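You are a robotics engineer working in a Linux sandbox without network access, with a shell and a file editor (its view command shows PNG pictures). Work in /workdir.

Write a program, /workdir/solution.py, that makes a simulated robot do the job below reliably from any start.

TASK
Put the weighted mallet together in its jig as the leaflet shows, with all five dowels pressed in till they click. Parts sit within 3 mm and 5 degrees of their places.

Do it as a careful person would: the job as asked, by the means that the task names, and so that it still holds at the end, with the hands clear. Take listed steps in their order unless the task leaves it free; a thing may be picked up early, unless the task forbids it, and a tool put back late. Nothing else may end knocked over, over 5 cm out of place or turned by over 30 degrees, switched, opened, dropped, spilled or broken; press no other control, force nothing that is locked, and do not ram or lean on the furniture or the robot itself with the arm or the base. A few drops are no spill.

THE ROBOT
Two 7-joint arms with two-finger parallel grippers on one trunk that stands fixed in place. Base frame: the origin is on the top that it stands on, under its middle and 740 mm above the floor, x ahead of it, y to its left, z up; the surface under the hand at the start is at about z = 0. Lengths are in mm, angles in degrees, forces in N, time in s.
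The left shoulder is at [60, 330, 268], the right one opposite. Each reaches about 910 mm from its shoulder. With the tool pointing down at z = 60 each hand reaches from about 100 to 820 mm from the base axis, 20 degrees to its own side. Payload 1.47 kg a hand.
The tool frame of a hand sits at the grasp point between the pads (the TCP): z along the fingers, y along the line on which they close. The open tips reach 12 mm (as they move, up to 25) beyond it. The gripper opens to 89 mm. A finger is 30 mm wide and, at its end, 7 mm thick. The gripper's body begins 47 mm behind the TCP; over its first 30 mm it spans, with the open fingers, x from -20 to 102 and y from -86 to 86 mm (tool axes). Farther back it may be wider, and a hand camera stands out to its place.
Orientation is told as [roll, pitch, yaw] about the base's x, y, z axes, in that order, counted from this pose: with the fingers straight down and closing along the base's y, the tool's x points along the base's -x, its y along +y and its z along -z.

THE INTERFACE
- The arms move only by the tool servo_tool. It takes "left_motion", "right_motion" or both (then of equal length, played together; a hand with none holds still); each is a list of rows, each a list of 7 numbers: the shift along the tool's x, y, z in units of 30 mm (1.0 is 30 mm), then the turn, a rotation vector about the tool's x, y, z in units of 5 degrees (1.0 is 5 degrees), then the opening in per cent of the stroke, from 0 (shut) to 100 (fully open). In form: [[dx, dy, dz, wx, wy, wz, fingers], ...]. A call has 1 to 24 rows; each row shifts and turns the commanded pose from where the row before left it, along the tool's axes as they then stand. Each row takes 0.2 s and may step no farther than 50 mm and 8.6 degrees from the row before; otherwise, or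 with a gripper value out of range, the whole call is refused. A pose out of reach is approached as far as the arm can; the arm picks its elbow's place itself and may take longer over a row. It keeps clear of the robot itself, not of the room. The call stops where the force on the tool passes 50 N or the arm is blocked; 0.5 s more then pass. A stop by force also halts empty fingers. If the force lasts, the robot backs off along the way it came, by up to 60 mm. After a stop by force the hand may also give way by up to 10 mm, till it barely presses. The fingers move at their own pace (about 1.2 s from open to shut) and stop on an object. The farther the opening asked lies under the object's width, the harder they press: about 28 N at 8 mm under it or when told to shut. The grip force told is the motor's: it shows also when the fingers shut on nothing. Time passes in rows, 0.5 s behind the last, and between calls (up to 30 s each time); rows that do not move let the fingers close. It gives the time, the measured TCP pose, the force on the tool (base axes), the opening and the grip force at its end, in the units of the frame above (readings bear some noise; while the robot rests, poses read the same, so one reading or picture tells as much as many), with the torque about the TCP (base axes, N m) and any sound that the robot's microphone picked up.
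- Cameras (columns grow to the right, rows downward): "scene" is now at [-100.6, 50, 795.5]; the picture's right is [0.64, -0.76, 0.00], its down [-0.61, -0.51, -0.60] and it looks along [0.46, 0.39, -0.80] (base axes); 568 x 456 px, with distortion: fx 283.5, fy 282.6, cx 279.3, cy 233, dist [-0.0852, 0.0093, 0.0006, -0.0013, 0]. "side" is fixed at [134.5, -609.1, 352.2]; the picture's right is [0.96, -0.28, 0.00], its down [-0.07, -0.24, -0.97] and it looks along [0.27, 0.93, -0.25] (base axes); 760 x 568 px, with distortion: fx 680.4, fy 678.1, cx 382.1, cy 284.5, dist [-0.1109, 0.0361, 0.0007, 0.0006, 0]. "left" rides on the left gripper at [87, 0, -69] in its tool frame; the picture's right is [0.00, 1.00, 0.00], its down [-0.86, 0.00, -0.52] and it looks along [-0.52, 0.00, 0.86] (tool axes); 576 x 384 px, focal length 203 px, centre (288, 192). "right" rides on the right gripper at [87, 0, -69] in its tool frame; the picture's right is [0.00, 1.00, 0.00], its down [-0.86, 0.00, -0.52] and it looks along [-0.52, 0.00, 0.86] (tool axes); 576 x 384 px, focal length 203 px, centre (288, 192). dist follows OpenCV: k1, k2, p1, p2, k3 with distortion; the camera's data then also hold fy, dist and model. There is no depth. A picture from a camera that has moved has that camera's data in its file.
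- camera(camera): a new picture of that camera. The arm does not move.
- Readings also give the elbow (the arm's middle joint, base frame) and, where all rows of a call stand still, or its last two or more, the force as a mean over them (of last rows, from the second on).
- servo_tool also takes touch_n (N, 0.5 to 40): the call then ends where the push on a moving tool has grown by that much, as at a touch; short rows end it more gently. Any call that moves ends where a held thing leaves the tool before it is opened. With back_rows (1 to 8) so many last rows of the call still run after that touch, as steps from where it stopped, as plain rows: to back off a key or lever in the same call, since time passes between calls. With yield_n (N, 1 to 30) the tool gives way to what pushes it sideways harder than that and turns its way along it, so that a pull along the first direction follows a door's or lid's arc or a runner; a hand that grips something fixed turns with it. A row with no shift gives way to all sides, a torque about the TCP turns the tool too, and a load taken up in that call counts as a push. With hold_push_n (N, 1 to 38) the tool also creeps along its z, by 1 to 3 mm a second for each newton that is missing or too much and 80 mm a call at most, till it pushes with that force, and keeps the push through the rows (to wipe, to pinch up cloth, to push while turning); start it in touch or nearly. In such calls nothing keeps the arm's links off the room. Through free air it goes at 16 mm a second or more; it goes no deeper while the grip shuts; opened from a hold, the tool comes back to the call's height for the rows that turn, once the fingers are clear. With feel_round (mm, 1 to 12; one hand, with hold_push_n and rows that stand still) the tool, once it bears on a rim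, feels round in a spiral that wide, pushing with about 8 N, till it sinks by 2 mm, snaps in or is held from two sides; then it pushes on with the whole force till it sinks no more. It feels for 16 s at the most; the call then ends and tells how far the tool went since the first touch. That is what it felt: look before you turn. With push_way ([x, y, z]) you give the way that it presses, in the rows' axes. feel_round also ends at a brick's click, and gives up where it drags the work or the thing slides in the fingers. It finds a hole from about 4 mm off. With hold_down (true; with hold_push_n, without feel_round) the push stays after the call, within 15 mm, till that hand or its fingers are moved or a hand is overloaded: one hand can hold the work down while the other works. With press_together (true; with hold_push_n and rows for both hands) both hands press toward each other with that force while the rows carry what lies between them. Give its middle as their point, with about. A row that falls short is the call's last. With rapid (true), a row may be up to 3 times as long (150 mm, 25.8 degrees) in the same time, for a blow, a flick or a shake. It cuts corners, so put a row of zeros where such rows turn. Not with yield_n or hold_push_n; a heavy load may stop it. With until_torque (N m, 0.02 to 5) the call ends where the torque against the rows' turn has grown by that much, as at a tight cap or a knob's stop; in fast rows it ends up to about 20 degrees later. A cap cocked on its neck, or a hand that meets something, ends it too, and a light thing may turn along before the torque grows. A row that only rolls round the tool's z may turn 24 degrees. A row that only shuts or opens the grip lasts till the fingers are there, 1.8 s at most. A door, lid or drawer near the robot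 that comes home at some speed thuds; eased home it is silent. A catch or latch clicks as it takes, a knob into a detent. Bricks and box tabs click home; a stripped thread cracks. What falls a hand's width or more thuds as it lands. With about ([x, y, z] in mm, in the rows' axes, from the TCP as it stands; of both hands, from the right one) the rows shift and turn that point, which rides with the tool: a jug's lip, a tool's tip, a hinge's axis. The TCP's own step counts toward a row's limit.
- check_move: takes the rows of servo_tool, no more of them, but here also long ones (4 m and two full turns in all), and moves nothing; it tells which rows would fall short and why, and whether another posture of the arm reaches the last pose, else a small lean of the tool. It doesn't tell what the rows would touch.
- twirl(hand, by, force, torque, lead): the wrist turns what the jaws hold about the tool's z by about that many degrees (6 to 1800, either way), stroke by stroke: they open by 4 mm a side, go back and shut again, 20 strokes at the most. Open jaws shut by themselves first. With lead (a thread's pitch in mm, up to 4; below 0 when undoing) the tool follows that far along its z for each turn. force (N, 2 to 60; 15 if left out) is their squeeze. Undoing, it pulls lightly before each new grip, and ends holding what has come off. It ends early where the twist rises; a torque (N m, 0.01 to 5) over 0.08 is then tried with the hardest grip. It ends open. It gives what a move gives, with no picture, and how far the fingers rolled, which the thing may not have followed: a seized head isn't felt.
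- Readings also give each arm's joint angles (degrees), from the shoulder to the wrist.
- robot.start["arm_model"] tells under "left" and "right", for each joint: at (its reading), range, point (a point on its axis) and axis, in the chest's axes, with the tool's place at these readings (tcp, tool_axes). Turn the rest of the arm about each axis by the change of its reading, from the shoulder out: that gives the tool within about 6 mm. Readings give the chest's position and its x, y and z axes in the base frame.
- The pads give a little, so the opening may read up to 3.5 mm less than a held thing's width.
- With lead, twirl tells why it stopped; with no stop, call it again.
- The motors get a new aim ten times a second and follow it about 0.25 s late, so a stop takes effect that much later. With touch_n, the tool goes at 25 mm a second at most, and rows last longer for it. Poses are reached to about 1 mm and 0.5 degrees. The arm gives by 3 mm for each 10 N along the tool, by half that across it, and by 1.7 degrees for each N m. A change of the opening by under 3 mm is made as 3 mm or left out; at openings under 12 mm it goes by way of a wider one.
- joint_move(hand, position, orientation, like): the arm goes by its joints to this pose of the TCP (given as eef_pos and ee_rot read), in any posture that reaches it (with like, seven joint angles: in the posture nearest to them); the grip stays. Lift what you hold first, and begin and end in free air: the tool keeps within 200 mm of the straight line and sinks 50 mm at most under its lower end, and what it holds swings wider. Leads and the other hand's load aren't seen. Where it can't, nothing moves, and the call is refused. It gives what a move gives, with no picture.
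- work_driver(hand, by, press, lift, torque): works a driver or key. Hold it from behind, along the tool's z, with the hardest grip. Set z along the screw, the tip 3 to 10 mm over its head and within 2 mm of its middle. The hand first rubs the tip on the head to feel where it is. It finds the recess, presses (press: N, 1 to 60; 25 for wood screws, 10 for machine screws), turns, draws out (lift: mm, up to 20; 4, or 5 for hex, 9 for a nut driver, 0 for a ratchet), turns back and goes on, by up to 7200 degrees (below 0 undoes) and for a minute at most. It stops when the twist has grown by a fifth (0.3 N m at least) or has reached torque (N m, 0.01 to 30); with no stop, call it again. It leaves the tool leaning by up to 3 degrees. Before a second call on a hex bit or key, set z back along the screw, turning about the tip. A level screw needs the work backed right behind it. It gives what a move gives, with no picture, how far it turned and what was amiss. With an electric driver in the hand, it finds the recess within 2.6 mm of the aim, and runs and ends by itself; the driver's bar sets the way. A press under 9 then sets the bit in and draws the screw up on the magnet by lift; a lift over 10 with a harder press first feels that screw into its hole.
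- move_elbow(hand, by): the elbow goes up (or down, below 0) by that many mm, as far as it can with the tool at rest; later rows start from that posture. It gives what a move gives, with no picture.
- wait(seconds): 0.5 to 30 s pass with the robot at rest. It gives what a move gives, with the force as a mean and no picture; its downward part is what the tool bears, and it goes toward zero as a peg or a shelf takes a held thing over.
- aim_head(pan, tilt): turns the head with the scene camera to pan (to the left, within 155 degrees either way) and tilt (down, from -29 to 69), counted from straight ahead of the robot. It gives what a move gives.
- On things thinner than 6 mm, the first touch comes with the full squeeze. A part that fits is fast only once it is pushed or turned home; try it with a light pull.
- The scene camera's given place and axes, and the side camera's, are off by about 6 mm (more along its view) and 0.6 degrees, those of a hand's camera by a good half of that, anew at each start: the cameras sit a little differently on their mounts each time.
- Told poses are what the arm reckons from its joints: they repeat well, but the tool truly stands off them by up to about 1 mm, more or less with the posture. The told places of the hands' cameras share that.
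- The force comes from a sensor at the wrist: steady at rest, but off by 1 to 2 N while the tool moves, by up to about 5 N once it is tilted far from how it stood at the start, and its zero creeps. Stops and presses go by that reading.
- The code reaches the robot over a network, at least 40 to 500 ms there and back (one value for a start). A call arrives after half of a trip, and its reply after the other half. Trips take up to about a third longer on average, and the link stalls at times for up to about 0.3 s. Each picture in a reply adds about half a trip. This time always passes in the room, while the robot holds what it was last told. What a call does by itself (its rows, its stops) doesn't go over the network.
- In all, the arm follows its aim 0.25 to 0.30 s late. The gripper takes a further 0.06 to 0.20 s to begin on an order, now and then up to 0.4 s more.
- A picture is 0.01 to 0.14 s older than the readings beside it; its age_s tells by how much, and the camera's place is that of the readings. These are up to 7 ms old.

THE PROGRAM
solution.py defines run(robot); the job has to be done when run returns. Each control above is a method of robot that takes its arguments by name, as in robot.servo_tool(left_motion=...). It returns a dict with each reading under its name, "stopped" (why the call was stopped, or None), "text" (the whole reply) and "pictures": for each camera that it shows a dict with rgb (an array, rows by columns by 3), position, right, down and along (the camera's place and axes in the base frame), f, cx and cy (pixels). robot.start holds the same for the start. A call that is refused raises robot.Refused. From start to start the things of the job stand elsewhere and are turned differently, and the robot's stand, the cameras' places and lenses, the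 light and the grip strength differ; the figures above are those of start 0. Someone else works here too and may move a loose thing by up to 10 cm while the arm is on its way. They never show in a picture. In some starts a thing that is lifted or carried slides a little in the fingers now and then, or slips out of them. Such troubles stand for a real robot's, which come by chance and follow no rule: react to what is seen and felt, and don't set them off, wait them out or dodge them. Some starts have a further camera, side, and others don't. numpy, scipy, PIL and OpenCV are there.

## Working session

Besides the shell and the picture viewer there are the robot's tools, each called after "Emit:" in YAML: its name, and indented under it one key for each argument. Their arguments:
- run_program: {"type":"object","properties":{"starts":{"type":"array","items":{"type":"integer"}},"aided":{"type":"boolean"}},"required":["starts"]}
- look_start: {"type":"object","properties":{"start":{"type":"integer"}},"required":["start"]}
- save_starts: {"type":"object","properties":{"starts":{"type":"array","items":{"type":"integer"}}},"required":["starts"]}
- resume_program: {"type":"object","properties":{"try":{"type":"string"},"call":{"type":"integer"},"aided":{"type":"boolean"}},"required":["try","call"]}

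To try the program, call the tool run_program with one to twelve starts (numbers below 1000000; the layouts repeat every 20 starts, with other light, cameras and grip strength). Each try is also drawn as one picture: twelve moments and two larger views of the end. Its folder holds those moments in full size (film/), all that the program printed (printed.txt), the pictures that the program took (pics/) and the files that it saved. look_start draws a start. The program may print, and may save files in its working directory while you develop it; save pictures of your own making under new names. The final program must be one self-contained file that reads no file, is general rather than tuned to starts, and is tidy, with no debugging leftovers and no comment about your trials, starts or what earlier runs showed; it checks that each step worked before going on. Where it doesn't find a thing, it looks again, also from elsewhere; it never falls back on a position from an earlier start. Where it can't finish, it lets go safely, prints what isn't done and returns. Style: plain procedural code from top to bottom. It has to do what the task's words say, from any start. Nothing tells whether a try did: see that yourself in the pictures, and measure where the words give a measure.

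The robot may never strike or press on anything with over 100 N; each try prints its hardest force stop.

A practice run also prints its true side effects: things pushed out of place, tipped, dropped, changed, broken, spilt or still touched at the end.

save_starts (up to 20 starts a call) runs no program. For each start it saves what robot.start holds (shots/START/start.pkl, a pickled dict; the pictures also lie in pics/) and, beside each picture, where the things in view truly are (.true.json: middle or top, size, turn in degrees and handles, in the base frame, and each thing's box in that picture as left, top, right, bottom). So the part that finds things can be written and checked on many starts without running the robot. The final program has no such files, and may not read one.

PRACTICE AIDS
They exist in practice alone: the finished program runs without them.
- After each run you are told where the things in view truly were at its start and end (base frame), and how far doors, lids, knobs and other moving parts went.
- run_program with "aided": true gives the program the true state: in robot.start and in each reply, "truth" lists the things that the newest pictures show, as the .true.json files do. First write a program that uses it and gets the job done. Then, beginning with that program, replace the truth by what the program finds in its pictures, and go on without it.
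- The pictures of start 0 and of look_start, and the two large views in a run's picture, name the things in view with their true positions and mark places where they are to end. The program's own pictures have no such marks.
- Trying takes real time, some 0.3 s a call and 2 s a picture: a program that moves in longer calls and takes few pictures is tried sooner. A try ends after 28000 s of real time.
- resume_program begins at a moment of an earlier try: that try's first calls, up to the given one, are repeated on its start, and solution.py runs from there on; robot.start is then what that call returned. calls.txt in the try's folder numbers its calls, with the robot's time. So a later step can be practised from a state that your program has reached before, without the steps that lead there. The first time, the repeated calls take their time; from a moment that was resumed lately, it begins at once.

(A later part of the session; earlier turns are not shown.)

```bash
cd /workdir; cat src/p4.py
```

```text
# ---------------------------------------------------------------- Choosing a hold and a place

def site_at(frame, spins, entry=0.0, release=0.0, resting=shift(), final=False):
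    """A place for a part: its seat, the turns it may take, and how high above that it meets the work and is let go."""
    return dict(frame=frame, spins=spins, entry=entry, release=release, resting=resting, final=final)


def pose_at(site, height):
    return site['frame'] @ shift(z=height) @ site['resting']


def site_of(step):
    """The step's place: in the jig for the first cheek, in its block for a weight, else on that cheek as it lies."""
    kind, x, y, seat, entry, release = step
    frame, cheek = jig_pose(), all_of('marked cheek')[0]
    if kind != 'marked cheek':
        skew = (heading_of(cheek['pose'][:3, 0]) - heading_of(frame[:3, 0]) + 90) % 180 - 90
        frame = shift(*cheek['pose'][:2, 3] - frame[:2, 3]) @ frame @ turn(z=0 if kind == 'handle' else skew)
    frame = frame @ shift(x, y, seat)
    if kind == 'weight':
        frame[:2, 3] = min((block['pose'][:2, 3] for block in all_of('block')), key=lambda xy: np.linalg.norm(xy - frame[:2, 3]))
    return site_at(frame, range(0, 360, KINDS[kind].get('period', 15)), entry - seat, release - seat, final=True)


def empty_rack_holes():
    sites = [site_at(all_of('rack')[0]['pose'] @ shift(x, y, 4), [0], 16) for x, y in RACK_HOLES]
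    return [site for site in sites if not any(in_place(dowel, site) for dowel in all_of('dowel') if not dowel.get('lost'))]


def spare_sites(part, stances, goal=None):
    """Free places to set a part down, turned by one of the stances: on the jig's plate, or where parts have lain.

    With a goal, only those from which the left hand can take the part on to it.
    Where the fingers stand out under a squat part, they let it go a little above the place.
    """
    kind, solids = part['kind'], solids_of(others_than())
    frames = [jig_pose() @ shift(-110, y, 16) for y in (0, -54, 54)] + [shift(*spot) for spot in robot_state['spots']]
    sites = [site_at(frame, range(0, 360, 45), resting=resting_pose(kind, stance)) for frame in frames for stance in stances
             if clearances(carried(frame, [(0, 0, 22)]), solids).min() > 15]
    for site in sites if goal else []:
        period = KINDS[kind].get('period', 1)
        onward = {spin: plan_move('left', dict(kind=kind, pose=site['frame'] @ turn(z=spin) @ site['resting']), [goal], (0,))
                  for spin in {spin % period for spin in site['spins']}}
        site['spins'] = [spin for spin in site['spins'] if onward[spin % period]]
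    return [dict(site, release=height) for height in ((0,) if kind == 'dowel' else (0, 6, 13)) for site in sites]


def closings_on(part):
    """The lines along which the fingers may close on a part as it lies: direction, width and a point."""
    spec, pose = KINDS[part['kind']], part['pose']
    if not is_round(part):
        size, point = np.ptp(spec['corners'], axis=0), carried(pose, (spec.get('hold', 0), 0, spec['middle'][2]))
        return [(pose[:3, axis], size[axis], point) for axis in range(3) if size[axis] < STROKE - 20]
    axis, middle = pose[:3, 2], middle_of(part)
    if abs(axis[2]) > 0.9:
        return [(unit(np.cross(axis, turn(z=a)[:3, 0])), 2 * spec['radius'], middle) for a in range(0, 180, 15)]
    return [(unit(np.cross(axis, (0, 0, 1))), 2 * spec['radius'], middle), (axis, spec['boxes'][0][5], middle)]


def holds_on(part, tilts):
    """Ways to hold a part as it lies: a cost, the tool's pose and the width between the pads."""
    axis, holds = part['pose'][:3, 2], []
    for (closing, width, point), sign in itertools.product(closings_on(part), (1, -1)):
        if abs(closing[2]) > 0.6:
            continue
        frame = shift(*point)
        ahead = unit(np.cross(sign * closing, (0, 0, -1)))
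        frame[:3, :3] = np.c_[ahead, sign * closing, np.cross(ahead, sign * closing)]
        if abs(axis @ closing) < 0.5:
            frame = frame @ turn(y=(heading_of((axis @ frame[:3, 2], axis @ ahead)) + 45) % 90 - 45)
        corners = carried(inverse(frame) @ part['pose'], KINDS[part['kind']]['corners'])
        top, height, extent = corners[:, 2].min(), np.ptp(corners[:, 2]), np.clip(np.ptp(corners[:, 0]) / 2, 16, 65)
        least = height / 2 + 2 if is_round(part) and abs(axis[2]) <= 0.9 and height < 25 else 7
        depths = sorted({min(depth, height - 1.3) for depth in (21 if height > 40 else 15, 12, 9.5, 7)}, reverse=True)
        for tilt, share, (rank, depth) in itertools.product(tilts, (0, 0.33, -0.33, 0.66, -0.66), enumerate(depths)):
            if depth >= least:
                corner = 15 * math.sin(math.radians(tilt))
                tool = (frame @ shift(share * extent + corner, 0, top + depth - abs(corner))
                        @ turn(y=tilt) @ shift(z=-fingertip(width)))
                cost = 6 * abs(share) + 1.2 * rank + abs(abs(tilt) - abs(tilts[0])) / 4 + abs(heading_of(tool[:3, 0])) / 150
                holds.append((cost, tool, width))
    return holds


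def grip_of(part, tool):
    """The part's pose in this tool frame, counted with its top toward the hand."""
    grip, middle = inverse(tool) @ part['pose'], KINDS[part['kind']]['middle']
    return grip @ shift(*middle) @ turn(x=180) @ shift(*-middle) if grip[2, 2] > 0.01 else grip


def hand_fits(tool, gaps, solids, grow=0.0):
    points = carried(tool, np.vstack([hand_points(gap, grow) for gap in gaps]))
    if points[:, 2].min() < 0.8:
        return False
    solids = solids_near(solids, carried(tool, (20, 0, -75)), 160)
    return all(clearances(points[first::5], solids).min() > 0.8 for first in range(5))


def hover_over(tool):
    return raised(shift(z=65) @ tool, hand_points(STROKE), CARRY_HEIGHT + 3)


def reaches(hand, tool, solids, wrist, barred):
    """Whether the arm reaches this pose and the one above it; barred keeps the like of what it does not."""
    key = (wrist, *np.round(tool[:3, 3] / 50), *np.round(tool[:3, :2].ravel() * 8))
    hover = hover_over(tool)
    if (key not in barred and hand_fits(hover, [STROKE], solids, 8)
            and posture_for(hand, [tool, hover], solids, wrist) is not None):
        return True
    barred.add(key)
    return False


def setting_for(hand, part, grip, width, sites, solids, wrist, barred):
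    """The first of these sites, turned as is best, at which the hand can let go of a part so held; or None."""
    for site in sites:
        near, ways = solids_near(solids, site['frame'][:3, 3], 300), []
        for spin in site['spins']:
            turned = dict(site, frame=site['frame'] @ turn(z=spin))
            tool = pose_at(turned, site['release']) @ inverse(grip)
            if angle_between(tool[:3, 2], (0, 0, -1)) < (14 if site['final'] else 62):
                ways.append((abs(heading_of(tool[:3, 0]) - 5), tool, turned))
        for _, tool, turned in sorted(ways, key=lambda way: way[0]):
            body = carried(pose_at(turned, site['entry'] + 3), KINDS[part['kind']]['skin'])
            if (hand_fits(tool, [width, width + 12], near, 1.5) and clearances(body, near).min() > 1
                    and reaches(hand, tool, solids, wrist, barred)):
                return turned
    return None


def plan_move(hand, part, sites, tilts):
    """The best way for this hand to take the part to one of the sites; or None."""
    solids, own = obstacles_for(hand, part), solids_of([part])
    near, settings, barred = solids_near(solids, middle_of(part), 300), {}, set()
    holds = [hold for hold in holds_on(part, tilts) if not any(
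        np.linalg.norm(hold[1][:3, 3] - old[:3, 3]) < 7 and abs(hold[1][:3, 1] @ old[:3, 1]) > 0.9
        for old in part.get('failed', []))]
    options = [(hold[0] + extra + 3 * abs(wrist), number, wrist, spare, grow) for number, hold in enumerate(holds)
               for wrist in (0, 1, -1) for extra, spare, grow in ((0, 12, 6), (1, 11, 3), (3, 8, 1.5), (6, 5, 0))]
    ruled_out = set()
    for _, number, wrist, spare, grow in sorted(options):
        _, tool, width = holds[number]
        if (number, wrist) in ruled_out:
            continue
        ruled_out.add((number, wrist))
        grip = grip_of(part, tool)
        key = (wrist, *np.round(grip[:3, 2 if is_round(part) else 0:] * 5).ravel())
        if settings.get(key, True) is None:
            continue
        if not hand_fits(tool, [width + 5], near):
            ruled_out.update({(number, 0), (number, 1), (number, -1)})
        elif not hand_fits(tool, [width + spare, width], near, grow) or not hand_fits(tool, [width + spare], own):
            ruled_out.remove((number, wrist))
        elif reaches(hand, tool, solids, wrist, barred):
            settings[key] = setting_for(hand, part, grip, width, sites, solids, wrist, barred)
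            if settings[key]:
                return dict(hand=hand, tool=tool, wrist=wrist, width=width, spare=spare, site=settings[key])
    return None


def plan_drag(part):
    """How the shut fingertips can slide a part that no hold fits to where there is more room round it; or None."""
    solids, top = obstacles_for('left', part), middle_of(part)
    near, skin = solids_near(solids, top, 450), carried(part['pose'], KINDS[part['kind']]['skin'])
    while solid_distances(np.array([top]), solids_of([part])).min() < -0.2:
        top[2] += 0.5
    _, hold, width = min(holds_on(part, (0,)), key=lambda hold: hold[0])
    fingers = carried(shift(z=8) @ hold, hand_points(width + 20))
    least, ways = min(clearances(skin, near).min(), 0) - 1, []
    for length, heading in itertools.product((25, 50, 80, 120, 170), range(0, 360, 15)):
        way = length * (jig_pose() @ turn(z=heading))[:3, 0]
        rolls = is_round(part) and abs(part['pose'][2, 2]) < 0.9 and abs(part['pose'][:3, 2] @ way) < 0.8 * length
        if not rolls and all(clearances(skin + way * share, near).min() > least for share in np.linspace(0, 1, 15)):
            ways.append((length / 30 - min(clearances(fingers + way, near).min(), 8), way))
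    offsets = ((0, 0), (0, 4), (0, -4), (11, 0), (-11, 0))
    for (_, way), offset, spin in itertools.product(sorted(ways, key=lambda way: way[0])[:8], offsets, (0, 180, 90, -90)):
        tool = shift(*top) @ pointing_down(heading_of(way) + spin) @ shift(*offset, -fingertip(0))
        passed = [shift(*way * share) @ tool for share in np.linspace(1, 0, 8)]
        if (all(hand_fits(pose, [0], near) for pose in passed)
                and posture_for('left', passed + [hover_over(tool)], solids, 0) is not None):
            return dict(hand='left', tool=tool, wrist=0, way=way)
    return None


def next_move(part, site):
    """Straight to its place if that can be done; else to where the part can be taken better."""
    upright = abs(part['pose'][2, 2]) > 0.8
    across = np.array((1, 0, 0) if abs(part['pose'][2, 1]) > 0.7 and not is_round(part) else (0, 1, 0))
    hands = [hand for hand in SHOULDERS if part['refused'].count(hand) < 2]
    plan = plan_move('left', part, [site], (0, 10, -10)) if upright and 'left' in hands else None
    for hand in hands:
        if not plan:
            tilts = (0, 12, -12, 25, -25, 40, -40) if upright else (45, -45, 35, -35, 55, -55)
            plan = plan_move(hand, part, spare_sites(part, [shift()], site), tilts)
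        if not plan and not upright:
            leans = (90, -90) if is_round(part) else (38, -38)
            plan = plan_move(hand, part, spare_sites(part, [turn(*across * lean) for lean in leans]), (0, 15, -15, 30, -30))
    plan = plan or plan_drag(part)
    if not plan:
        part.update(lost=True, failed=[], refused=[], doubted=part['doubted'] + [middle_of(part)])
        raise Trouble(f"there is no way to take hold of the {part['kind']}")
    return plan


# ---------------------------------------------------------------- Handling

def line_up_over(part, site):
    """Brings a hand over the part and measures it from there; gives the plan and that view."""
    view = None
    for _ in range(5):
        plan = next_move(part, site)
        hand, hover = plan['hand'], hover_over(plan['tool'])
        if (view and view['hand'] == hand and side_of(joints_of(hand)) == plan['wrist']
                and np.linalg.norm(hover[:3, 3] - view['tool'][:3, 3]) < 12
                and np.linalg.norm(turn_between(hover, view['tool'])) < 12):
            return plan, view
        park(OTHER[hand])
        if hand not in robot_state['calibrated']:
            calibrate(hand)
        try:
            travel(hand, hover, posture_for(hand, [plan['tool'], hover], obstacles_for(hand, part), plan['wrist']))
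        except Refusal:
            part['failed'].append(plan['tool'])
            part['refused'].append(hand)
            continue
        view = register(look(hand), middle_of(part))
        if not confirm(part, view):
            raise Trouble(f"the {part['kind']} is not where it was")
        for other in others_than(part):
            if other['kind'] in LOOSE_PARTS and not other.get('fixed') and solid_distances(
                    np.array([middle_of(part)]), solids_of([other])).min() < 90:
                fit([flat(other, 2, 2)], [view], (4, 2.5, 1.5))
    raise Trouble(f"the {part['kind']} does not keep its place")


def note_miss(part, plan):
    """Keeps a hold from being tried again; after every third miss the part is looked for anew."""
    part['failed'].append(plan['tool'])
    if len(part['failed']) % 3 == 0:
        part.update(lost=True, doubted=part['doubted'] + [middle_of(part)])


def pick_up(part, plan, view):
    hand, width = plan['hand'], plan['width']
    told = robot_state['aim'][hand] @ inverse(view['tool'])
    target = told @ plan['tool']
    set_gap(hand, width + plan['spare'])
    glide(hand, shift(z=45) @ target)
    if glide(hand, target, 4, touch_n=5) and tool_of(hand)[2, 3] > target[2, 3] + 2:
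        note_miss(part, plan)
        raise Trouble(f"the fingers met something on their way down to the {part['kind']}")
    set_gap(hand, width - 8.5 if width > 21 else 0)
    if abs(gap_of(hand) - width) > 3:
        set_gap(hand, max(gap_of(hand) + 6, width + plan['spare']))
        note_miss(part, plan)
        raise Trouble(f"the fingers did not close on the {part['kind']}")
    grip = grip_of(part, inverse(told) @ robot_state['aim'][hand])
    robot_state['load'][hand] = dict(thing=part, grip=grip, width=width)
    part.update(failed=[], refused=[], stuck=False, clicks=robot_state['clicks'])
    rise(hand)


def drag(part, plan, view):
    """Slides a part along under the shut fingertips."""
    target = robot_state['aim']['left'] @ inverse(view['tool']) @ plan['tool']
    set_gap('left', 0)
    glide('left', shift(z=20) @ target)
    glide('left', shift(z=-4) @ target, 2, touch_n=3)
    part['lost'] = True
    if abs(tool_of('left')[2, 3] - target[2, 3]) < 3:
        glide('left', shift(*plan['way']) @ robot_state['aim']['left'], 6, hold_push_n=6)
        part['pose'] = shift(*plan['way']) @ part['pose']
    else:
        part['doubted'].append(middle_of(part))
    robot_state['aim']['left'] = tool_of('left')
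    glide('left', shift(z=15) @ robot_state['aim']['left'], 5)


def measure_grip(view):
    """Measures how the held part sits in the fingers, where it may have slid or swung."""
    load, tool, finds = load_of(view['hand']), view['tool'], []
    part, pads = load['thing'], shift(z=fingertip(load['width']) - 6)
    for slide, swing in itertools.product((0, 4, 8, 13, -4), (0, 6, -6, 14, -14)):
        part['pose'] = tool @ shift(z=slide) @ pads @ turn(y=swing) @ inverse(pads) @ load['grip']
        fit([(part, tool[:3, :3], (0.8, 0.4, 2.5, 0.3, 1.0, 0 if is_round(part) else 0.4))], [view], (4, 2.5, 1.5, 1.5))
        finds.append((support(part, [view])[0] - 0.03 * (slide != 0) - 0.05 * (swing != 0), part['pose']))
    score, part['pose'] = max(finds, key=lambda find: find[0])
    load['grip'] = inverse(tool) @ part['pose']
    return score


def height_over(part, site):
    """How high the part is above its seat."""
    middle = KINDS[part['kind']]['middle']
    return (carried(part['pose'], middle) - carried(pose_at(site, 0), middle))[2]


def aim_at(hand, site):
    """Brings the held part just above its place, by what the camera shows of both."""
    for _ in range(4):
        view = register(look(hand), site['frame'][:3, 3])
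        measure_grip(view)
        error = inverse(view['tool']) @ pose_at(site, site['entry'] + 7) @ inverse(load_of(hand)['grip'])
        if glide(hand, robot_state['aim'][hand] @ error, 5, touch_n=6):
            raise Trouble('the part met something on the way to its place')
        if np.linalg.norm(error[:2, 3]) < 0.6 and abs(error[2, 3]) < 3:
            break


def lower_into(hand, site):
    """Lowers the held part to where it is let go, feeling for the way in if it meets a rim; says whether it is in."""
    part, still = load_of(hand)['thing'], [[0, 0, 0, 0, 0, 0, robot_state['opening'][hand]]] * 3
    for may_feel in (True, True, False):
        depth = height_over(part, site) - site['release'] + (3 if site['release'] == 0 else 0)
        glide(hand, shift(z=-depth) @ robot_state['aim'][hand], 2, touch_n=4)
        height = height_over(part, site)
        if height < site['release'] + 2.5 or height > site['entry'] + 4 or not may_feel:
            return height < max(site['release'] + 2.5, site['entry'] - 6)
        call('servo_tool', **{f'{hand}_motion': still}, hold_push_n=9, feel_round=3,
             push_way=(-tool_of(hand)[2, :3]).tolist())
        robot_state['aim'][hand] = tool_of(hand)
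        if height_over(part, site) < site['release'] + 1:
            return True


def let_go(hand):
    load = robot_state['load'].pop(hand)
    set_gap(hand, load['width'] + 12)
    glide(hand, robot_state['aim'][hand] @ shift(z=-30), 6)
    rise(hand)


def put_down(hand, site):
    part, grip = load_of(hand)['thing'], load_of(hand)['grip']
    low = pose_at(site, site['release']) @ inverse(grip)
    hover = raised(pose_at(site, site['entry'] + 16) @ inverse(grip), outline_of(hand))
    travel(hand, hover, posture_for(hand, [low, hover], surroundings(hand), side_of(joints_of(hand))))
    if not site['final']:
        glide(hand, shift(z=20) @ low)
        glide(hand, shift(z=-3) @ low, 2, touch_n=2.5)
        let_go(hand)
        part.update(pose=pose_at(site, 0), lost=10 < tilt_of(site['resting']) < 80)
        return
    for _ in range(3):
        aim_at(hand, site)
        at_rest = reading(hand, 'contact_force')
        if lower_into(hand, site):
            if part['kind'] == 'dowel':
                push_down(hand, tool_of(hand)[2, 3] - height_over(part, site), 11, at_rest)
            let_go(hand)
            part['pose'] = pose_at(site, 0)
            return
        glide(hand, shift(z=max(5.0, site['entry'] + 10 - height_over(part, site))) @ robot_state['aim'][hand], 5)
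    raise Trouble(f"the {part['kind']} does not go into its place")


def press(part, site, force):
    """Presses on a part with the shut fingertips; gives how high they feel it to be above its seat."""
    kind = part['kind']
    spot = (-22 if kind == 'handle' else 0, 0, KINDS[kind]['boxes'][0][5])
    top = carried(part['pose'], spot)
    target = shift(*top) @ pointing_down(0 if kind == 'dowel' else 90) @ shift(z=-fingertip(0))
    above = raised(target, hand_points(0), max(CARRY_HEIGHT, top[2] + 12))
    travel('left', above, posture_for('left', [target, above], surroundings('left'), 0))
    set_gap('left', 0)
    glide('left', above)
    at_rest, lowest = reading('left', 'contact_force'), shift(z=-height_over(part, site) - 6) @ target
    glide('left', lowest, 2, touch_n=3)
    push_down('left', lowest[2, 3], force, at_rest)
    height = tool_of('left')[2, 3] - fingertip(0) - carried(pose_at(site, 0), spot)[2]
    glide('left', shift(z=10) @ robot_state['aim']['left'], 5)
    rise('left')
    return height


def inspect(part, site):
    """Looks at a part that is in its place, and measures how it sits there; gives the view."""
    set_gap('left', STROKE)
    over = raised(robot_state['aim']['left'], hand_points(STROKE), site['frame'][2, 3] + 85)
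    glide('left', over)
    part['lost'] = True
    view = register(look('left'), site['frame'][:3, 3])
    score, part['pose'] = seated(part['kind'], site, [view])
    if score < SURE:
        raise Trouble(f"the {part['kind']} is not to be seen in its place")
    part['lost'] = False
    return view


def in_place(part, site):
    """Whether the part has entered its place, so that at most a push from above is wanting."""
    kind, pose = part['kind'], inverse(site['frame']) @ part['pose']
    period = KINDS[kind].get('period', 1)
    skew = (heading_of(pose[:3, 0]) + period / 2) % period - period / 2
    aside = np.linalg.norm((carried(pose, KINDS[kind]['middle']) - KINDS[kind]['middle'])[:2])
    return aside < 4 and abs(skew) < 4 and abs(pose[2, 2]) > 0.99 and height_over(part, site) < site['entry'] - 2


def make_fast(part, site):
    """Sees to it that the part sits all the way down, and that a dowel has clicked."""
    dowel = part['kind'] == 'dowel'
    for force in (28, 36, 42) if dowel else (0, 10, 18):
        clicked = robot_state['clicks'] > part['clicks']
        felt = press(part, site, 12 if dowel and clicked else force) if force else math.inf
        view = inspect(part, site)
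        down = height_over(part, site) < 1.8 or -3 < felt < 2
        if down and (not dowel or force > 40 or robot_state['clicks'] > part['clicks']):
            part.update(pose=pose_at(site, 0), fixed=True)
            fit([flat(part, 0.8, 0.8)], [view], (3, 2, 1.5, 1.5))
            return
    part['stuck'] = True
    raise Trouble(f"the {part['kind']} does not sit in its place")


def free_hands():
    """Sets down whatever is held, and opens the hands up in the free air."""
    for hand in SHOULDERS:
        rise(hand)
        load = load_of(hand)
        if load:
            part, grip = load['thing'], load['grip']
            site = setting_for(hand, part, grip, load['width'], spare_sites(part, stances_of(part['kind'])),
                               surroundings(hand), side_of(joints_of(hand)), set())
            if site is None or load.get('awkward'):
                glide(hand, shift(z=-foot_of(part) - 3) @ robot_state['aim'][hand], 3, touch_n=4)
                let_go(hand)
                part['lost'] = True
            else:
                load['awkward'] = True
                put_down(hand, site)
        if gap_of(hand) < STROKE - 3:
            set_gap(hand, STROKE)


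def do_step(steps):
    """Takes a part to its place in one of these steps, which are all of a kind; gives the step that is done.

    It tries again whenever something goes wrong.
    """
    kind, sites = steps[0][0], [site_of(step) for step in steps]
    loose = [thing for thing in all_of(kind) if not thing.get('fixed')]
    part = min(loose, key=lambda thing: (bool(thing.get('lost')), middle_of(thing)[0]))
    part.update(clicks=robot_state['clicks'], failed=[], refused=[], doubted=[])
    for _ in range(16):
        try:
            free_hands()
            park('right')
            if part.get('lost'):
                seek(part, sites + (empty_rack_holes() if kind == 'dowel' else []))
            if part.get('stuck') or not any(in_place(part, site) for site in sites):
                plan, view = line_up_over(part, sites[0])
                if 'way' in plan:
                    drag(part, plan, view)
                    continue
                pick_up(part, plan, view)
                put_down(plan['hand'], plan['site'])
            for step, site in zip(steps, sites):
                if in_place(part, site):
                    make_fast(part, site)
                    return step
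        except Trouble as trouble:
            print(f'Trying again, as {trouble}.')
    raise Trouble(f'the {kind} could not be put in its place')


def begin(robot):
    robot_state.update({'robot': robot, 'reading': robot.start, 'clicks': 0, 'spots': [], 'calibrated': set()})
    robot_state.update({name: {} for name in ('model', 'aim', 'opening', 'load', 'mount', 'grey', 'hand points')})
    things[:] = [dict(kind='trunk', pose=shift())]
    for hand, shoulder in SHOULDERS.items():
        model = {name: np.array(robot.start['arm_model'][hand][name], float)
                 for name in ('at', 'range', 'point', 'axis', 'tcp', 'tool_axes')}
        robot_state['model'][hand] = dict(model, axis=unit(model['axis']))
        robot_state['aim'][hand] = tool_of(hand)
        robot_state['opening'][hand] = 100.0
        robot_state['mount'][hand] = NOMINAL_MOUNT
        things.append(dict(kind='column', pose=shift(*shoulder[:2])))
    prepare_models()


def run(robot):
    begin(robot)
    to_do = list(STEPS)
    try:
        survey()
        while to_do:
            to_do.remove(do_step([step for step in to_do if step[0] == to_do[0][0]]))
        print('The mallet is put together.')
    except Trouble as trouble:
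        print(f'Giving up, as {trouble}. Not in place:', ', '.join(step[0] for step in to_do))
    for _ in range(3):
        try:
            free_hands()
            rise('left', 200)
            return
        except Trouble as trouble:
            print(f'The hands are not clear yet, as {trouble}.')
```

```bash
cd /workdir; cat src/tail.py; cat t2.py; cat dev.py; cat ed.py; cat pq.sh; cat src/x_drop.py
```

```text
# ======== dev only
import pickle, copy, time as _time
DEV = dict(n=0, t0=_time.time())
TRUE_NAMES = {'marked cheek': ('marked cheek', -90), 'red cheek': ('red cheek', -90), 'handle': ('mallet handle', 90), 'block': ('core block', 90), 'weight': ('brass weight', 0), 'dowel': ('dowel', 0)}
def r1(v, n=1): return np.round(np.asarray(v, float), n).tolist()
def desc(t):
    m = middle_of(t); s = f"{t['kind']} {r1(m)} yaw {heading_of(t['pose'][:3, 0]):.1f} tilt {tilt_of(t['pose']):.1f}"
    tr = DEV.get('truth')
    if tr and t['kind'] in TRUE_NAMES:
        name, d = TRUE_NAMES[t['kind']]
        c = [i for i in tr if i['name'] == name]
        if c:
            i = min(c, key=lambda i: np.linalg.norm(m - i['centre']))
            s += f" | err {r1(m - i['centre'])}" + ('' if is_round(t) else f" dyaw {(heading_of(t['pose'][:3, 0]) - i['yaw'] - d + 90) % 180 - 90:.1f}") + f" ttilt {i['tilt']}"
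    return s
def now(): return f"[{robot_state['reading'].get('time_s', 0):.0f}s]"
def wrap(name, after=None, before=None):
    f = globals()[name]
    def g(*a, **k):
        if before: before(*a, **k)
        r = f(*a, **k)
        if after: after(r, *a, **k)
        return r
    globals()[name] = g
def dev_look(hand):
    call('wait', seconds=0.5)
    r = robot_state['robot'].camera(camera=hand)
    DEV['truth'] = r.get('truth'); DEV['n'] += 1
    pic = r['pictures'][hand]
    import inspect as _i
    tag = [f.function for f in _i.stack()[1:6] if f.function not in ('g', '<listcomp>')][:3]
    load = load_of(hand)
    pickle.dump(dict(pic=pic, hand=hand, reading={k: v for k, v in robot_state['reading'].items() if k not in ('pictures', 'text', 'truth')}, things=copy.deepcopy(things), held=None if not load else ([i for i, t in enumerate(things) if t is load['thing']][0], load['grip'], load['width']), mount=robot_state['mount'], grey=robot_state['grey'], truth=DEV['truth'], tag=tag), open(f"v{DEV['n']:03d}.pkl", 'wb'))
    print(f"    look {DEV['n']} {tag[0]} {now()}")
    return view_from(hand, pic)
look = dev_look
def after_call(r, control, **k):
    h = k.get('hand') or ('right' if 'right_motion' in k else 'left'); R = robot_state['reading']
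    if control == 'joint_move':
        dj = np.abs(joints_of(h) - k['like']).max()
        if dj > 6 or r or abs(k['like'][4]) > 60: print(f"    jm {h} {r1(k['position'], 0)} like {r1(k['like'], 0)} got {r1(joints_of(h), 0)} {r}")
    elif control == 'servo_tool' and (r or R.get('heard') or DEV.get('loud')):
        print(f"    servo {r1(reading(h, 'eef_pos'))} aim {r1(robot_state['aim'][h][:3, 3])} F {r1(reading(h, 'contact_force'))} gap {gap_of(h)} {R.get('heard', '')} {'FEEL ' if 'feel_round' in k else ''}{(r or '').split(';')[0][:70]}")
wrap('call', after_call)
_call = call
def call(control, **k):
    try: return _call(control, **k)
    except Refusal as e:
        print('    REFUSED', e, r1(joints_of(k.get('hand', 'left')), 0), '->', r1(k.get('like', 0), 0), r1(k.get('position', 0), 0)); raise
def after_survey(r):
    print('survey', now(), 'mount', r1((inverse(NOMINAL_MOUNT) @ robot_state['mount']['left'])[:3, 3]), r1(turn_between(NOMINAL_MOUNT, robot_state['mount']['left']), 2))
    for t in things[3:]:
        if t['kind'] != 'dowel': print('  ', desc(t) if 'hue' in KINDS[t['kind']] and not t.get('fixed') else (t['kind'], r1(t['pose'][:3, 3]), round(heading_of(t['pose'][:3, 0]), 2)), 'LOST' if t.get('lost') else '')
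wrap('survey', after_survey)
_best_of = best_of
def best_of(finds):
    DEV['scores'] = r1(sorted([f[0] for f in finds], reverse=True)[:3], 2)
    if not robot_state['calibrated'] or len(all_of('weight')) < 2: print('   scores', DEV['scores'])
    return _best_of(finds)
wrap('do_step', before=lambda steps: print('STEP', steps[0][:3], now(), f"real {_time.time() - DEV['t0']:.0f}"))
wrap('confirm', lambda r, part, view: print('  confirm', r, DEV['scores'], desc(part)))
def before_pick(part, plan, view):
    g = inverse(part['pose']) @ plan['tool']
    print(f"  pick {plan['hand']} {'final' if plan['site']['final'] else 'spare ' + str(r1(plan['site']['frame'][:3, 3], 0))} head {heading_of(plan['tool'][:3, 0]):.0f} tilt {angle_between(plan['tool'][:3, 2], (0, 0, -1)):.0f} w {plan['width']}+{plan['spare']} tcp {r1(g[:3, 3])}")
wrap('pick_up', before=before_pick)
def before_grip(view): DEV['g'] = load_of(view['hand'])['grip']
def after_grip(r, view):
    l = load_of(view['hand']); m = KINDS[l['thing']['kind']]['middle']
    print(f"  grip {r:.2f} d {r1(carried(l['grip'], m) - carried(DEV['g'], m))} rot {r1(DEV['g'][:3, :3] @ turn_between(DEV['g'], l['grip']))} reg {r1(view['tool'][:3, 3] - tool_of(view['hand'])[:3, 3])}", desc(l['thing']))
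wrap('measure_grip', after_grip, before_grip)
wrap('lower_into', lambda r, hand, site: print(f"  lowered {r} height {height_over(load_of(hand)['thing'], site):.1f} (release {site['release']}, entry {site['entry']})"))
def before_push(*a): DEV['loud'] = DEV.get('push loud')
def after_push(r, hand, lowest, force, rest): DEV['loud'] = False; print(f"  pushed to {force} N: tcp z {tool_of(hand)[2, 3]:.1f} clicks {robot_state['clicks']}")
wrap('push_down', after_push, before_push)
wrap('press', lambda r, part, site, force: print(f'  pressed {force}: felt {r:.1f}'))
_score_of = score_of
def score_of(thing, views):
    s = _score_of(thing, views); DEV.setdefault('all', []).append(s); return s
def before_inspect(*a): DEV['all'] = []
wrap('inspect', lambda r, part, site: print('  inspect', round(height_over(part, site), 1), r1(DEV['all'], 2), 'off', r1(middle_of(part) - carried(pose_at(site, 0), KINDS[part['kind']]['middle'])), desc(part)), before_inspect)
wrap('finds_anyhow', lambda r, part, views, centre, reach, sites: [print(f'  anyhow {reach} {s:.2f} ({len(views)} views)', desc(dict(kind=part['kind'], pose=p))) for s, p in r])
def before_seek(part, site):
    print('  seek', desc(part), now()); DEV['seeks'] = DEV.get('seeks', 0) + 1
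    if DEV['seeks'] > 1: raise SystemExit('dev cap')
def after_seek(r, part, site): print('  seek found', desc(part)); DEV['seeks'] = 0
wrap('seek', after_seek, before_seek)
_print = print
def print(*a, **k):
    _print(*a, **k)
    if str(a[0]).startswith('Trying again'):
        DEV['troubles'] = DEV.get('troubles', 0) + 1
        if DEV['troubles'] > 8: raise SystemExit('dev cap')
_run = run
def run(robot):
    try:
        _run(robot)
    except SystemExit as e:
        print('STOP', e)
    finally:
        print('END', now(), f"real {_time.time() - DEV['t0']:.0f}", 'looks', DEV['n'])
wrap('drag', before=lambda part, plan, view: print(f"  pick DRAG way {r1(plan['way'], 0)} head {heading_of(plan['tool'][:3, 0]):.0f}", desc(part)))
def before_next(*a): DEV['tn'] = _time.process_time()
def after_next(r, *a):
    if _time.process_time() - DEV['tn'] > 5: print(f"  planning took {_time.process_time() - DEV['tn']:.0f}")
wrap('next_move', after_next, before_next)
exec(open('/workdir/dev.py').read())
NAMES={'marked cheek':('marked cheek',-90),'red cheek':('red cheek',-90),'mallet handle':('handle',90),'core block':('block',90),'brass weight':('weight',0)}
def setup(s):
    st=load(f'shots/{s}/start.pkl'); begin(Mock(st)); robot_state['reading']=dict(st)
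    J=true_jig(s); jig=shift(*J)
    things.append(dict(kind='jig',pose=jig,fixed=True)); things.append(dict(kind='rack',pose=jig@shift(-85,-160),fixed=True))
    things.append(dict(kind='wall',pose=shift(y=J[1]+390)))
    things.append(dict(kind='leaflet',pose=jig@shift(116,-715)@turn(y=36)))
    things.extend(dict(kind='dowel', pose=all_of('rack')[0]['pose'] @ shift(x, y, 4)) for x, y in RACK_HOLES)
    for n,p,sz,yaw in L[s]:
        if n=='leaflet' and p[1]>J[1]-400: things.append(dict(kind='leaflet',pose=shift(p[0],p[1])@turn(z=yaw+90)@shift(-92)@turn(y=36)))
        if n in NAMES:
            k,d=NAMES[n]; things.append(dict(kind=k,pose=shift(p[0],p[1])@turn(z=yaw+d)@shift(95 if k=='handle' else 0)))
            robot_state['spots'].append(middle_of(things[-1])*(1,1,0))
    robot_state['calibrated']={'left','right'}
LOG=[]
def set_arm(hand,joints):
    tool=forward(hand,joints)[0]; r=robot_state['reading']
    r[hand+'_joint angles']=list(joints); r[hand+'_eef_pos']=list(tool[:3,3]); r[hand+'_ee_rot']=list(Rotation.from_matrix((tool@FINGERS_DOWN)[:3,:3]).as_euler('xyz',degrees=True))
    robot_state['aim'][hand]=tool
    for h,l in robot_state['load'].items(): l['thing']['pose']=tool_of(h)@l['grip']
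def call(control,**a):
    if control=='joint_move':
        LOG.append(np.round(a['like']).astype(int).tolist()); set_arm(a['hand'],np.array(a['like']))
    return ''
def glide(hand,target,stride=20,**k):
    j=solve_joints(hand,target,joints_of(hand))
    if j is None: print('   GLIDE FAIL',np.round(joints_of(hand)),np.round(target[:3,3]),np.round(tool_of(hand)[:3,3])); return False
    set_arm(hand,j); return False
def look(hand): return dict(hand=hand)
def sim_step(step,part=None,verbose=False):
    if part is None:
        part=min([t for t in all_of(step[0]) if not t.get('fixed')],key=lambda t:middle_of(t)[0])
    part.update(failed=[],refused=[],doubted=[])
    for k in range(4):
        t0=time.time(); LOG.clear()
        park('right')
        plan=next_move(part,site_of(step)); hand=plan['hand']; park(OTHER[hand]); site=plan['site']; tp=time.time()-t0
        hover=hover_over(plan['tool'])
        travel(hand,hover,posture_for(hand,[plan['tool'],hover],obstacles_for(hand,part),plan['wrist'])); n1=len(LOG); j1=LOG[-1]
        glide(hand,plan['tool'])
        grip=grip_of(part,plan['tool']); robot_state['load'][hand]=dict(thing=part,grip=grip,width=plan['width']); robot_state['reading'][hand+'_finger_gap']=plan['width']
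        low = pose_at(site, site['release']) @ inverse(grip)
        hover = raised(pose_at(site, site['entry'] + 16) @ inverse(grip), outline_of(hand))
        travel(hand, hover, posture_for(hand, [low, hover], surroundings(hand), side_of(joints_of(hand))))
        glide(hand,low); robot_state['load'].clear(); part['pose']=pose_at(site,0); rise(hand); robot_state['reading'][hand+'_finger_gap']=STROKE
        tl=angle_between(plan['tool'][:3,2],(0,0,-1)); g=inverse(grip)
        odd=hand!='left' or not site['final'] or tl>1 or plan['spare']<11 or len(LOG)>7 or abs(j1[4])>90 or time.time()-t0>4
        if odd or verbose: print('  ',step[0],hand,'final' if site['final'] else 'spare %s'%np.round(site['frame'][:3,3]),'at',np.round(plan['tool'][:3,3]),'head %.0f tilt %.0f'%(heading_of(plan['tool'][:3,0]),tl),'w',plan['width'],'spare',plan['spare'],'tcp in part',np.round(g[:3,3],1),'put head %.0f'%heading_of(low[:3,0]),'ways',n1,len(LOG)-n1,j1,LOG[-1],'t %.1f %.1f'%(tp,time.time()-t0))
        if site['final']: part['fixed']=True; return
    print('   NOT DONE')
if __name__=='__main__':
  for s in map(int,sys.argv[1:]):
    setup(s); print('layout',s)
    try:
        park('right'); print('   park',LOG); LOG.clear()
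        n=len(looks_round('left', carried(jig_pose(), (-70, -60, 0)), 170, (90, 0, -90)))+len(overview()); print('   views',n,len(LOG))
        for step in STEPS: sim_step(step,verbose=s==0)
    except Trouble as e: print('   TROUBLE',e)
"""offline harness: exec the sources"""
import pickle, json, time, sys
src=''.join(open(f'/workdir/src/{p}.py').read() for p in ('p1','p2','p3','p4') if __import__('os').path.exists(f'/workdir/src/{p}.py'))
exec(compile(src,'sol','exec'))
from tools import load, sheet, gam
from lay import L
class Mock:
    class Refused(Exception): pass
    def __init__(s,start): s.start=start
def true_jig(s):
    d=[i[1] for i in L[s%20] if i[0]=='dowel']
    kx=380 if min(abs(np.array([p[0] for p in d])[:,None]-np.array([308,344,380,416,452])).min(1))<2 else 330
    p=d[0];i=round((p[0]-kx+72)/36);ky=p[1]-(22 if i%2==0 else -22)
    return np.array([kx+85,ky+160.])
def draw(view,rgb,ths,scale=2,g=0.7):
    im=cv2.resize(gam(np.asarray(rgb),g),None,fx=scale,fy=scale,interpolation=cv2.INTER_CUBIC)
    for t in ths:
        if 'edges' in KINDS[t['kind']]:
            pts,_=edges_facing(t['kind'],t['pose'],camera_of(view)[:3,3])
            if not len(pts): continue
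            pts=pts[in_sight(view,pts,blockers_of(t))]
        elif t['kind'] in('leaflet','wall'):
            b=KINDS[t['kind']]['boxes'][0]
            pts=carried(t['pose'],[(0,y,0) for y in range(-210,211,10)]+[(0,y,z) for y in (-210,210) for z in range(0,330,10)] if t['kind']=='leaflet' else [(x,0,0) for x in range(-400,400,10)])
        else: continue
        px,d=project(view,pts)
        for p in px[d>30]: cv2.circle(im,tuple(int(v) for v in np.clip(np.round(((p+0.5)*scale-0.5)*16),-1e6,1e6)),16,(0,0,255) if t['kind']!='dowel' else (255,0,255),-1,cv2.LINE_AA,4)
    return im
def restore(path):
    """put the state of a saved look back; gives view, record"""
    d=load(path)
    if 'model' not in robot_state: begin(Mock(load('/workdir/shots/0/start.pkl')))
    robot_state['reading']=d['reading']; things[:]=d['things']; robot_state['mount']=dict(d['mount']); robot_state['grey']=d['grey']
    robot_state['load']={}
    if d['held']: robot_state['load'][d['hand']]=dict(thing=things[d['held'][0]],grip=d['held'][1],width=d['held'][2])
    return view_from(d['hand'],d['pic']),d
def show(paths,out='v/a.png',cols=2,crop=None,scale=2,marks=True):
    ims=[]
    for p in paths:
        v,d=restore(p); im=draw(v,d['pic']['rgb'],others_than() if marks else [],scale)
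        if crop: im=im[crop[2]*scale:crop[3]*scale,crop[0]*scale:crop[1]*scale]
        im=np.ascontiguousarray(im); cv2.putText(im,p[-8:-4],(5,18),0,0.6,(255,255,0),2); ims.append(im)
    sheet(ims,cols,out)
def first_views(run,n=7):
    """views of the survey, masked with the things known at the first look after it"""
    k=1
    while load(f'runs/{run}/v{k:03d}.pkl')['tag'][0]=='look_at': k+=1
    vs=[restore(f'runs/{run}/v{i:03d}.pkl')[0] for i in range(1,k)]
    restore(f'runs/{run}/v{k:03d}.pkl'); robot_state['first views']=with_known_edges(vs)
    robot_state['spots']=[middle_of(t)*(1,1,0) for t in things if t['kind'] in LOOSE_PARTS and not t.get('lost')]
    return vs
def tell(t): return f"{t['kind']} {middle_of(t).round(1)} tilt {tilt_of(t['pose']):.1f} head {heading_of(t['pose'][:3,0]):.0f}/{heading_of(t['pose'][:3,2]):.0f}"
def tell_plan(p):
    if not p: return None
    s=f"{p['hand']} wrist {p['wrist']} at {p['tool'][:3,3].round()} head {heading_of(p['tool'][:3,0]):.0f} tilt {angle_between(p['tool'][:3,2],(0,0,-1)):.0f}"
    return s+(f" DRAG {p['way'].round()}" if 'way' in p else f" w {p['width']}+{p['spare']} to {'final' if p['site']['final'] else p['site']['frame'][:3,3].round()} release {p['site']['release']} stance {tilt_of(p['site']['resting']):.0f}")
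import re
def _p(path): return '/workdir/src/'+(path if path.endswith('.py') else path+'.py')
def sub(path,a,b):
    p=open(_p(path)).read()
    assert p.count(a)==1,(p.count(a),a)
    open(_p(path),'w').write(p.replace(a,b))
def redef(path,name,text):
    p=open(_p(path)).read()
    m=re.compile(r'^def '+name+r'\(.*?\n(?=^\S|\Z)',re.S|re.M).search(p); assert m,name
    p=p[:m.start()]+(text.strip('\n')+'\n\n\n' if text.strip() else '')+p[m.end():]
    open(_p(path),'w').write(p.rstrip('\n')+'\n')
#!/bin/sh
# very compact log
grep -E '^(STEP|Trying|FAILED|Giving|END|The |  DROP|  seek found|  pick|    REFUSED)' runs/$1/printed.txt | sed 's/Trying again, as/ T:/; s/ yaw [-0-9.]*//; s/ dyaw [-0-9.]*//; s/\.0\b//g' | cut -c1-${2:-150}

DROP = dict(rng=None, armed=False, kinds=None, p=1.0)
_pick_up, _do_step = pick_up, do_step
def pick_up(part, plan, view):
    _pick_up(part, plan, view)
    if not DROP['armed']: return
    DROP['armed'] = False
    hand, site, rng = plan['hand'], plan['site'], DROP['rng']
    grip = load_of(hand)['grip']
    low = pose_at(site, site['release']) @ inverse(grip)
    hover = raised(pose_at(site, site['entry'] + 16) @ inverse(grip), outline_of(hand))
    goal = posture_for(hand, [low, hover], surroundings(hand), side_of(joints_of(hand)))
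    share = float(np.clip(rng.uniform(-0.2, 1.2), 0, 1))
    if goal is not None and share > 0:
        path = [joints_of(hand)] + route(hand, goal); u = share * (len(path) - 1); i = min(int(u), len(path) - 2)
        for j in path[1:i + 1] + [path[i] + (path[i + 1] - path[i]) * (u - i)]: swing(hand, j, forward(hand, j)[0])
    print(f'  DROP share {share:.2f} at', r1(middle_of(part) - jig_pose()[:3, 3], 0), 'in jig')
    set_gap(hand, load_of(hand)['width'] + 7)
def do_step(steps):
    if DROP['rng'] is None: DROP['rng'] = np.random.default_rng(int(robot_state['grey']['left'][0] * 1e6) % 100000)
    DROP['armed'] = (DROP['kinds'] is None or steps[0][0] in DROP['kinds']) and DROP['rng'].uniform() < DROP['p']
    DEV['troubles'] = DEV['seeks'] = 0
    loose = [t for t in all_of(steps[0][0]) if not t.get('fixed')]
    part = min(loose, key=lambda thing: (bool(thing.get('lost')), middle_of(thing)[0]))
    try:
        return _do_step(steps)
    except (Trouble, SystemExit) as e:
        print('FAILED STEP', steps[0][:3], e, [(r1(i['centre']), i['tilt']) for i in DEV.get('truth') or [] if i['name'] == TRUE_NAMES[steps[0][0]][0]])
        if steps[0][0] == 'marked cheek': raise
        part.update(fixed=True, lost=True); DEV['troubles'] = 0
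        return steps[0]
```

```bash
cd /workdir; cat lay.py; python lay.py 2>&1 | cut -c1-260 | head -50
```

```text
import re,ast,numpy as np,cv2
txt=open('starts.txt').read().split('--- ')[1:]
L={}
for t in txt:
    ls=t.split('\n');s=int(ls[0].split()[0]);items=[]
    for l in ls[2:]:
        m=re.match(r'\s+([a-z ]+) (\[.*?\]) (\[.*?\]) (\S+)',l)
        if m: items.append((m[1],ast.literal_eval(m[2]),ast.literal_eval(m[3]),float(m[4])))
    L[s]=items
if __name__=='__main__':
    ims=[]
    for s,items in L.items():
        im=np.full((330,460,3),255,np.uint8);sc=0.4
        def P(x,y): return (int((820-y)*sc),int((760-x)*sc))
        def box(x,y,a,b,yaw,c):
            t=np.radians(yaw);R=np.array([[np.cos(t),-np.sin(t)],[np.sin(t),np.cos(t)]])
            pts=np.array([[a,b],[a,-b],[-a,-b],[-a,b]])/2@R.T+[x,y]
            cv2.polylines(im,[np.array([P(*p) for p in pts])],True,c,1,cv2.LINE_AA)
        d=[i[1] for i in items if i[0]=='dowel']
        if d:
            kx=380 if min(abs(np.array([p[0] for p in d])[:,None]-np.array([308,344,380,416,452])).min(1))<2 else 330
            p=d[0];i=round((p[0]-kx+72)/36);ky=p[1]-(22 if i%2==0 else -22)
            jx,jy=kx+85,ky+160
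            box(kx,ky,176,72,0,(0,120,200));box(jx-88.5,jy,273,170,0,(0,120,200));cv2.line(im,P(0,jy+390),P(760,jy+390),(0,0,0))
        for n,p,sz,yaw in items:
            box(p[0],p[1],sz[0],sz[1],yaw,{'red cheek':(0,0,255),'marked cheek':(0,0,0),'brass weight':(0,200,200),'core block':(0,160,0),'mallet handle':(255,0,0)}.get(n,(150,150,150)))
        cv2.circle(im,P(60,330),25,(0,0,0));cv2.circle(im,P(60,-330),25,(0,0,0));cv2.circle(im,P(0,0),15,(0,0,0));cv2.circle(im,P(60,330),int(215*sc),(200,200,255));cv2.circle(im,P(60,330),int(700*sc),(200,200,255))
        cv2.putText(im,str(s),(5,20),0,0.7,(0,0,0));cv2.rectangle(im,(0,0),(459,329),(0,0,0));ims.append(im)
    cv2.imwrite('v/lay.png',np.vstack([np.hstack(ims[i:i+4]) for i in range(0,20,4)]))
```

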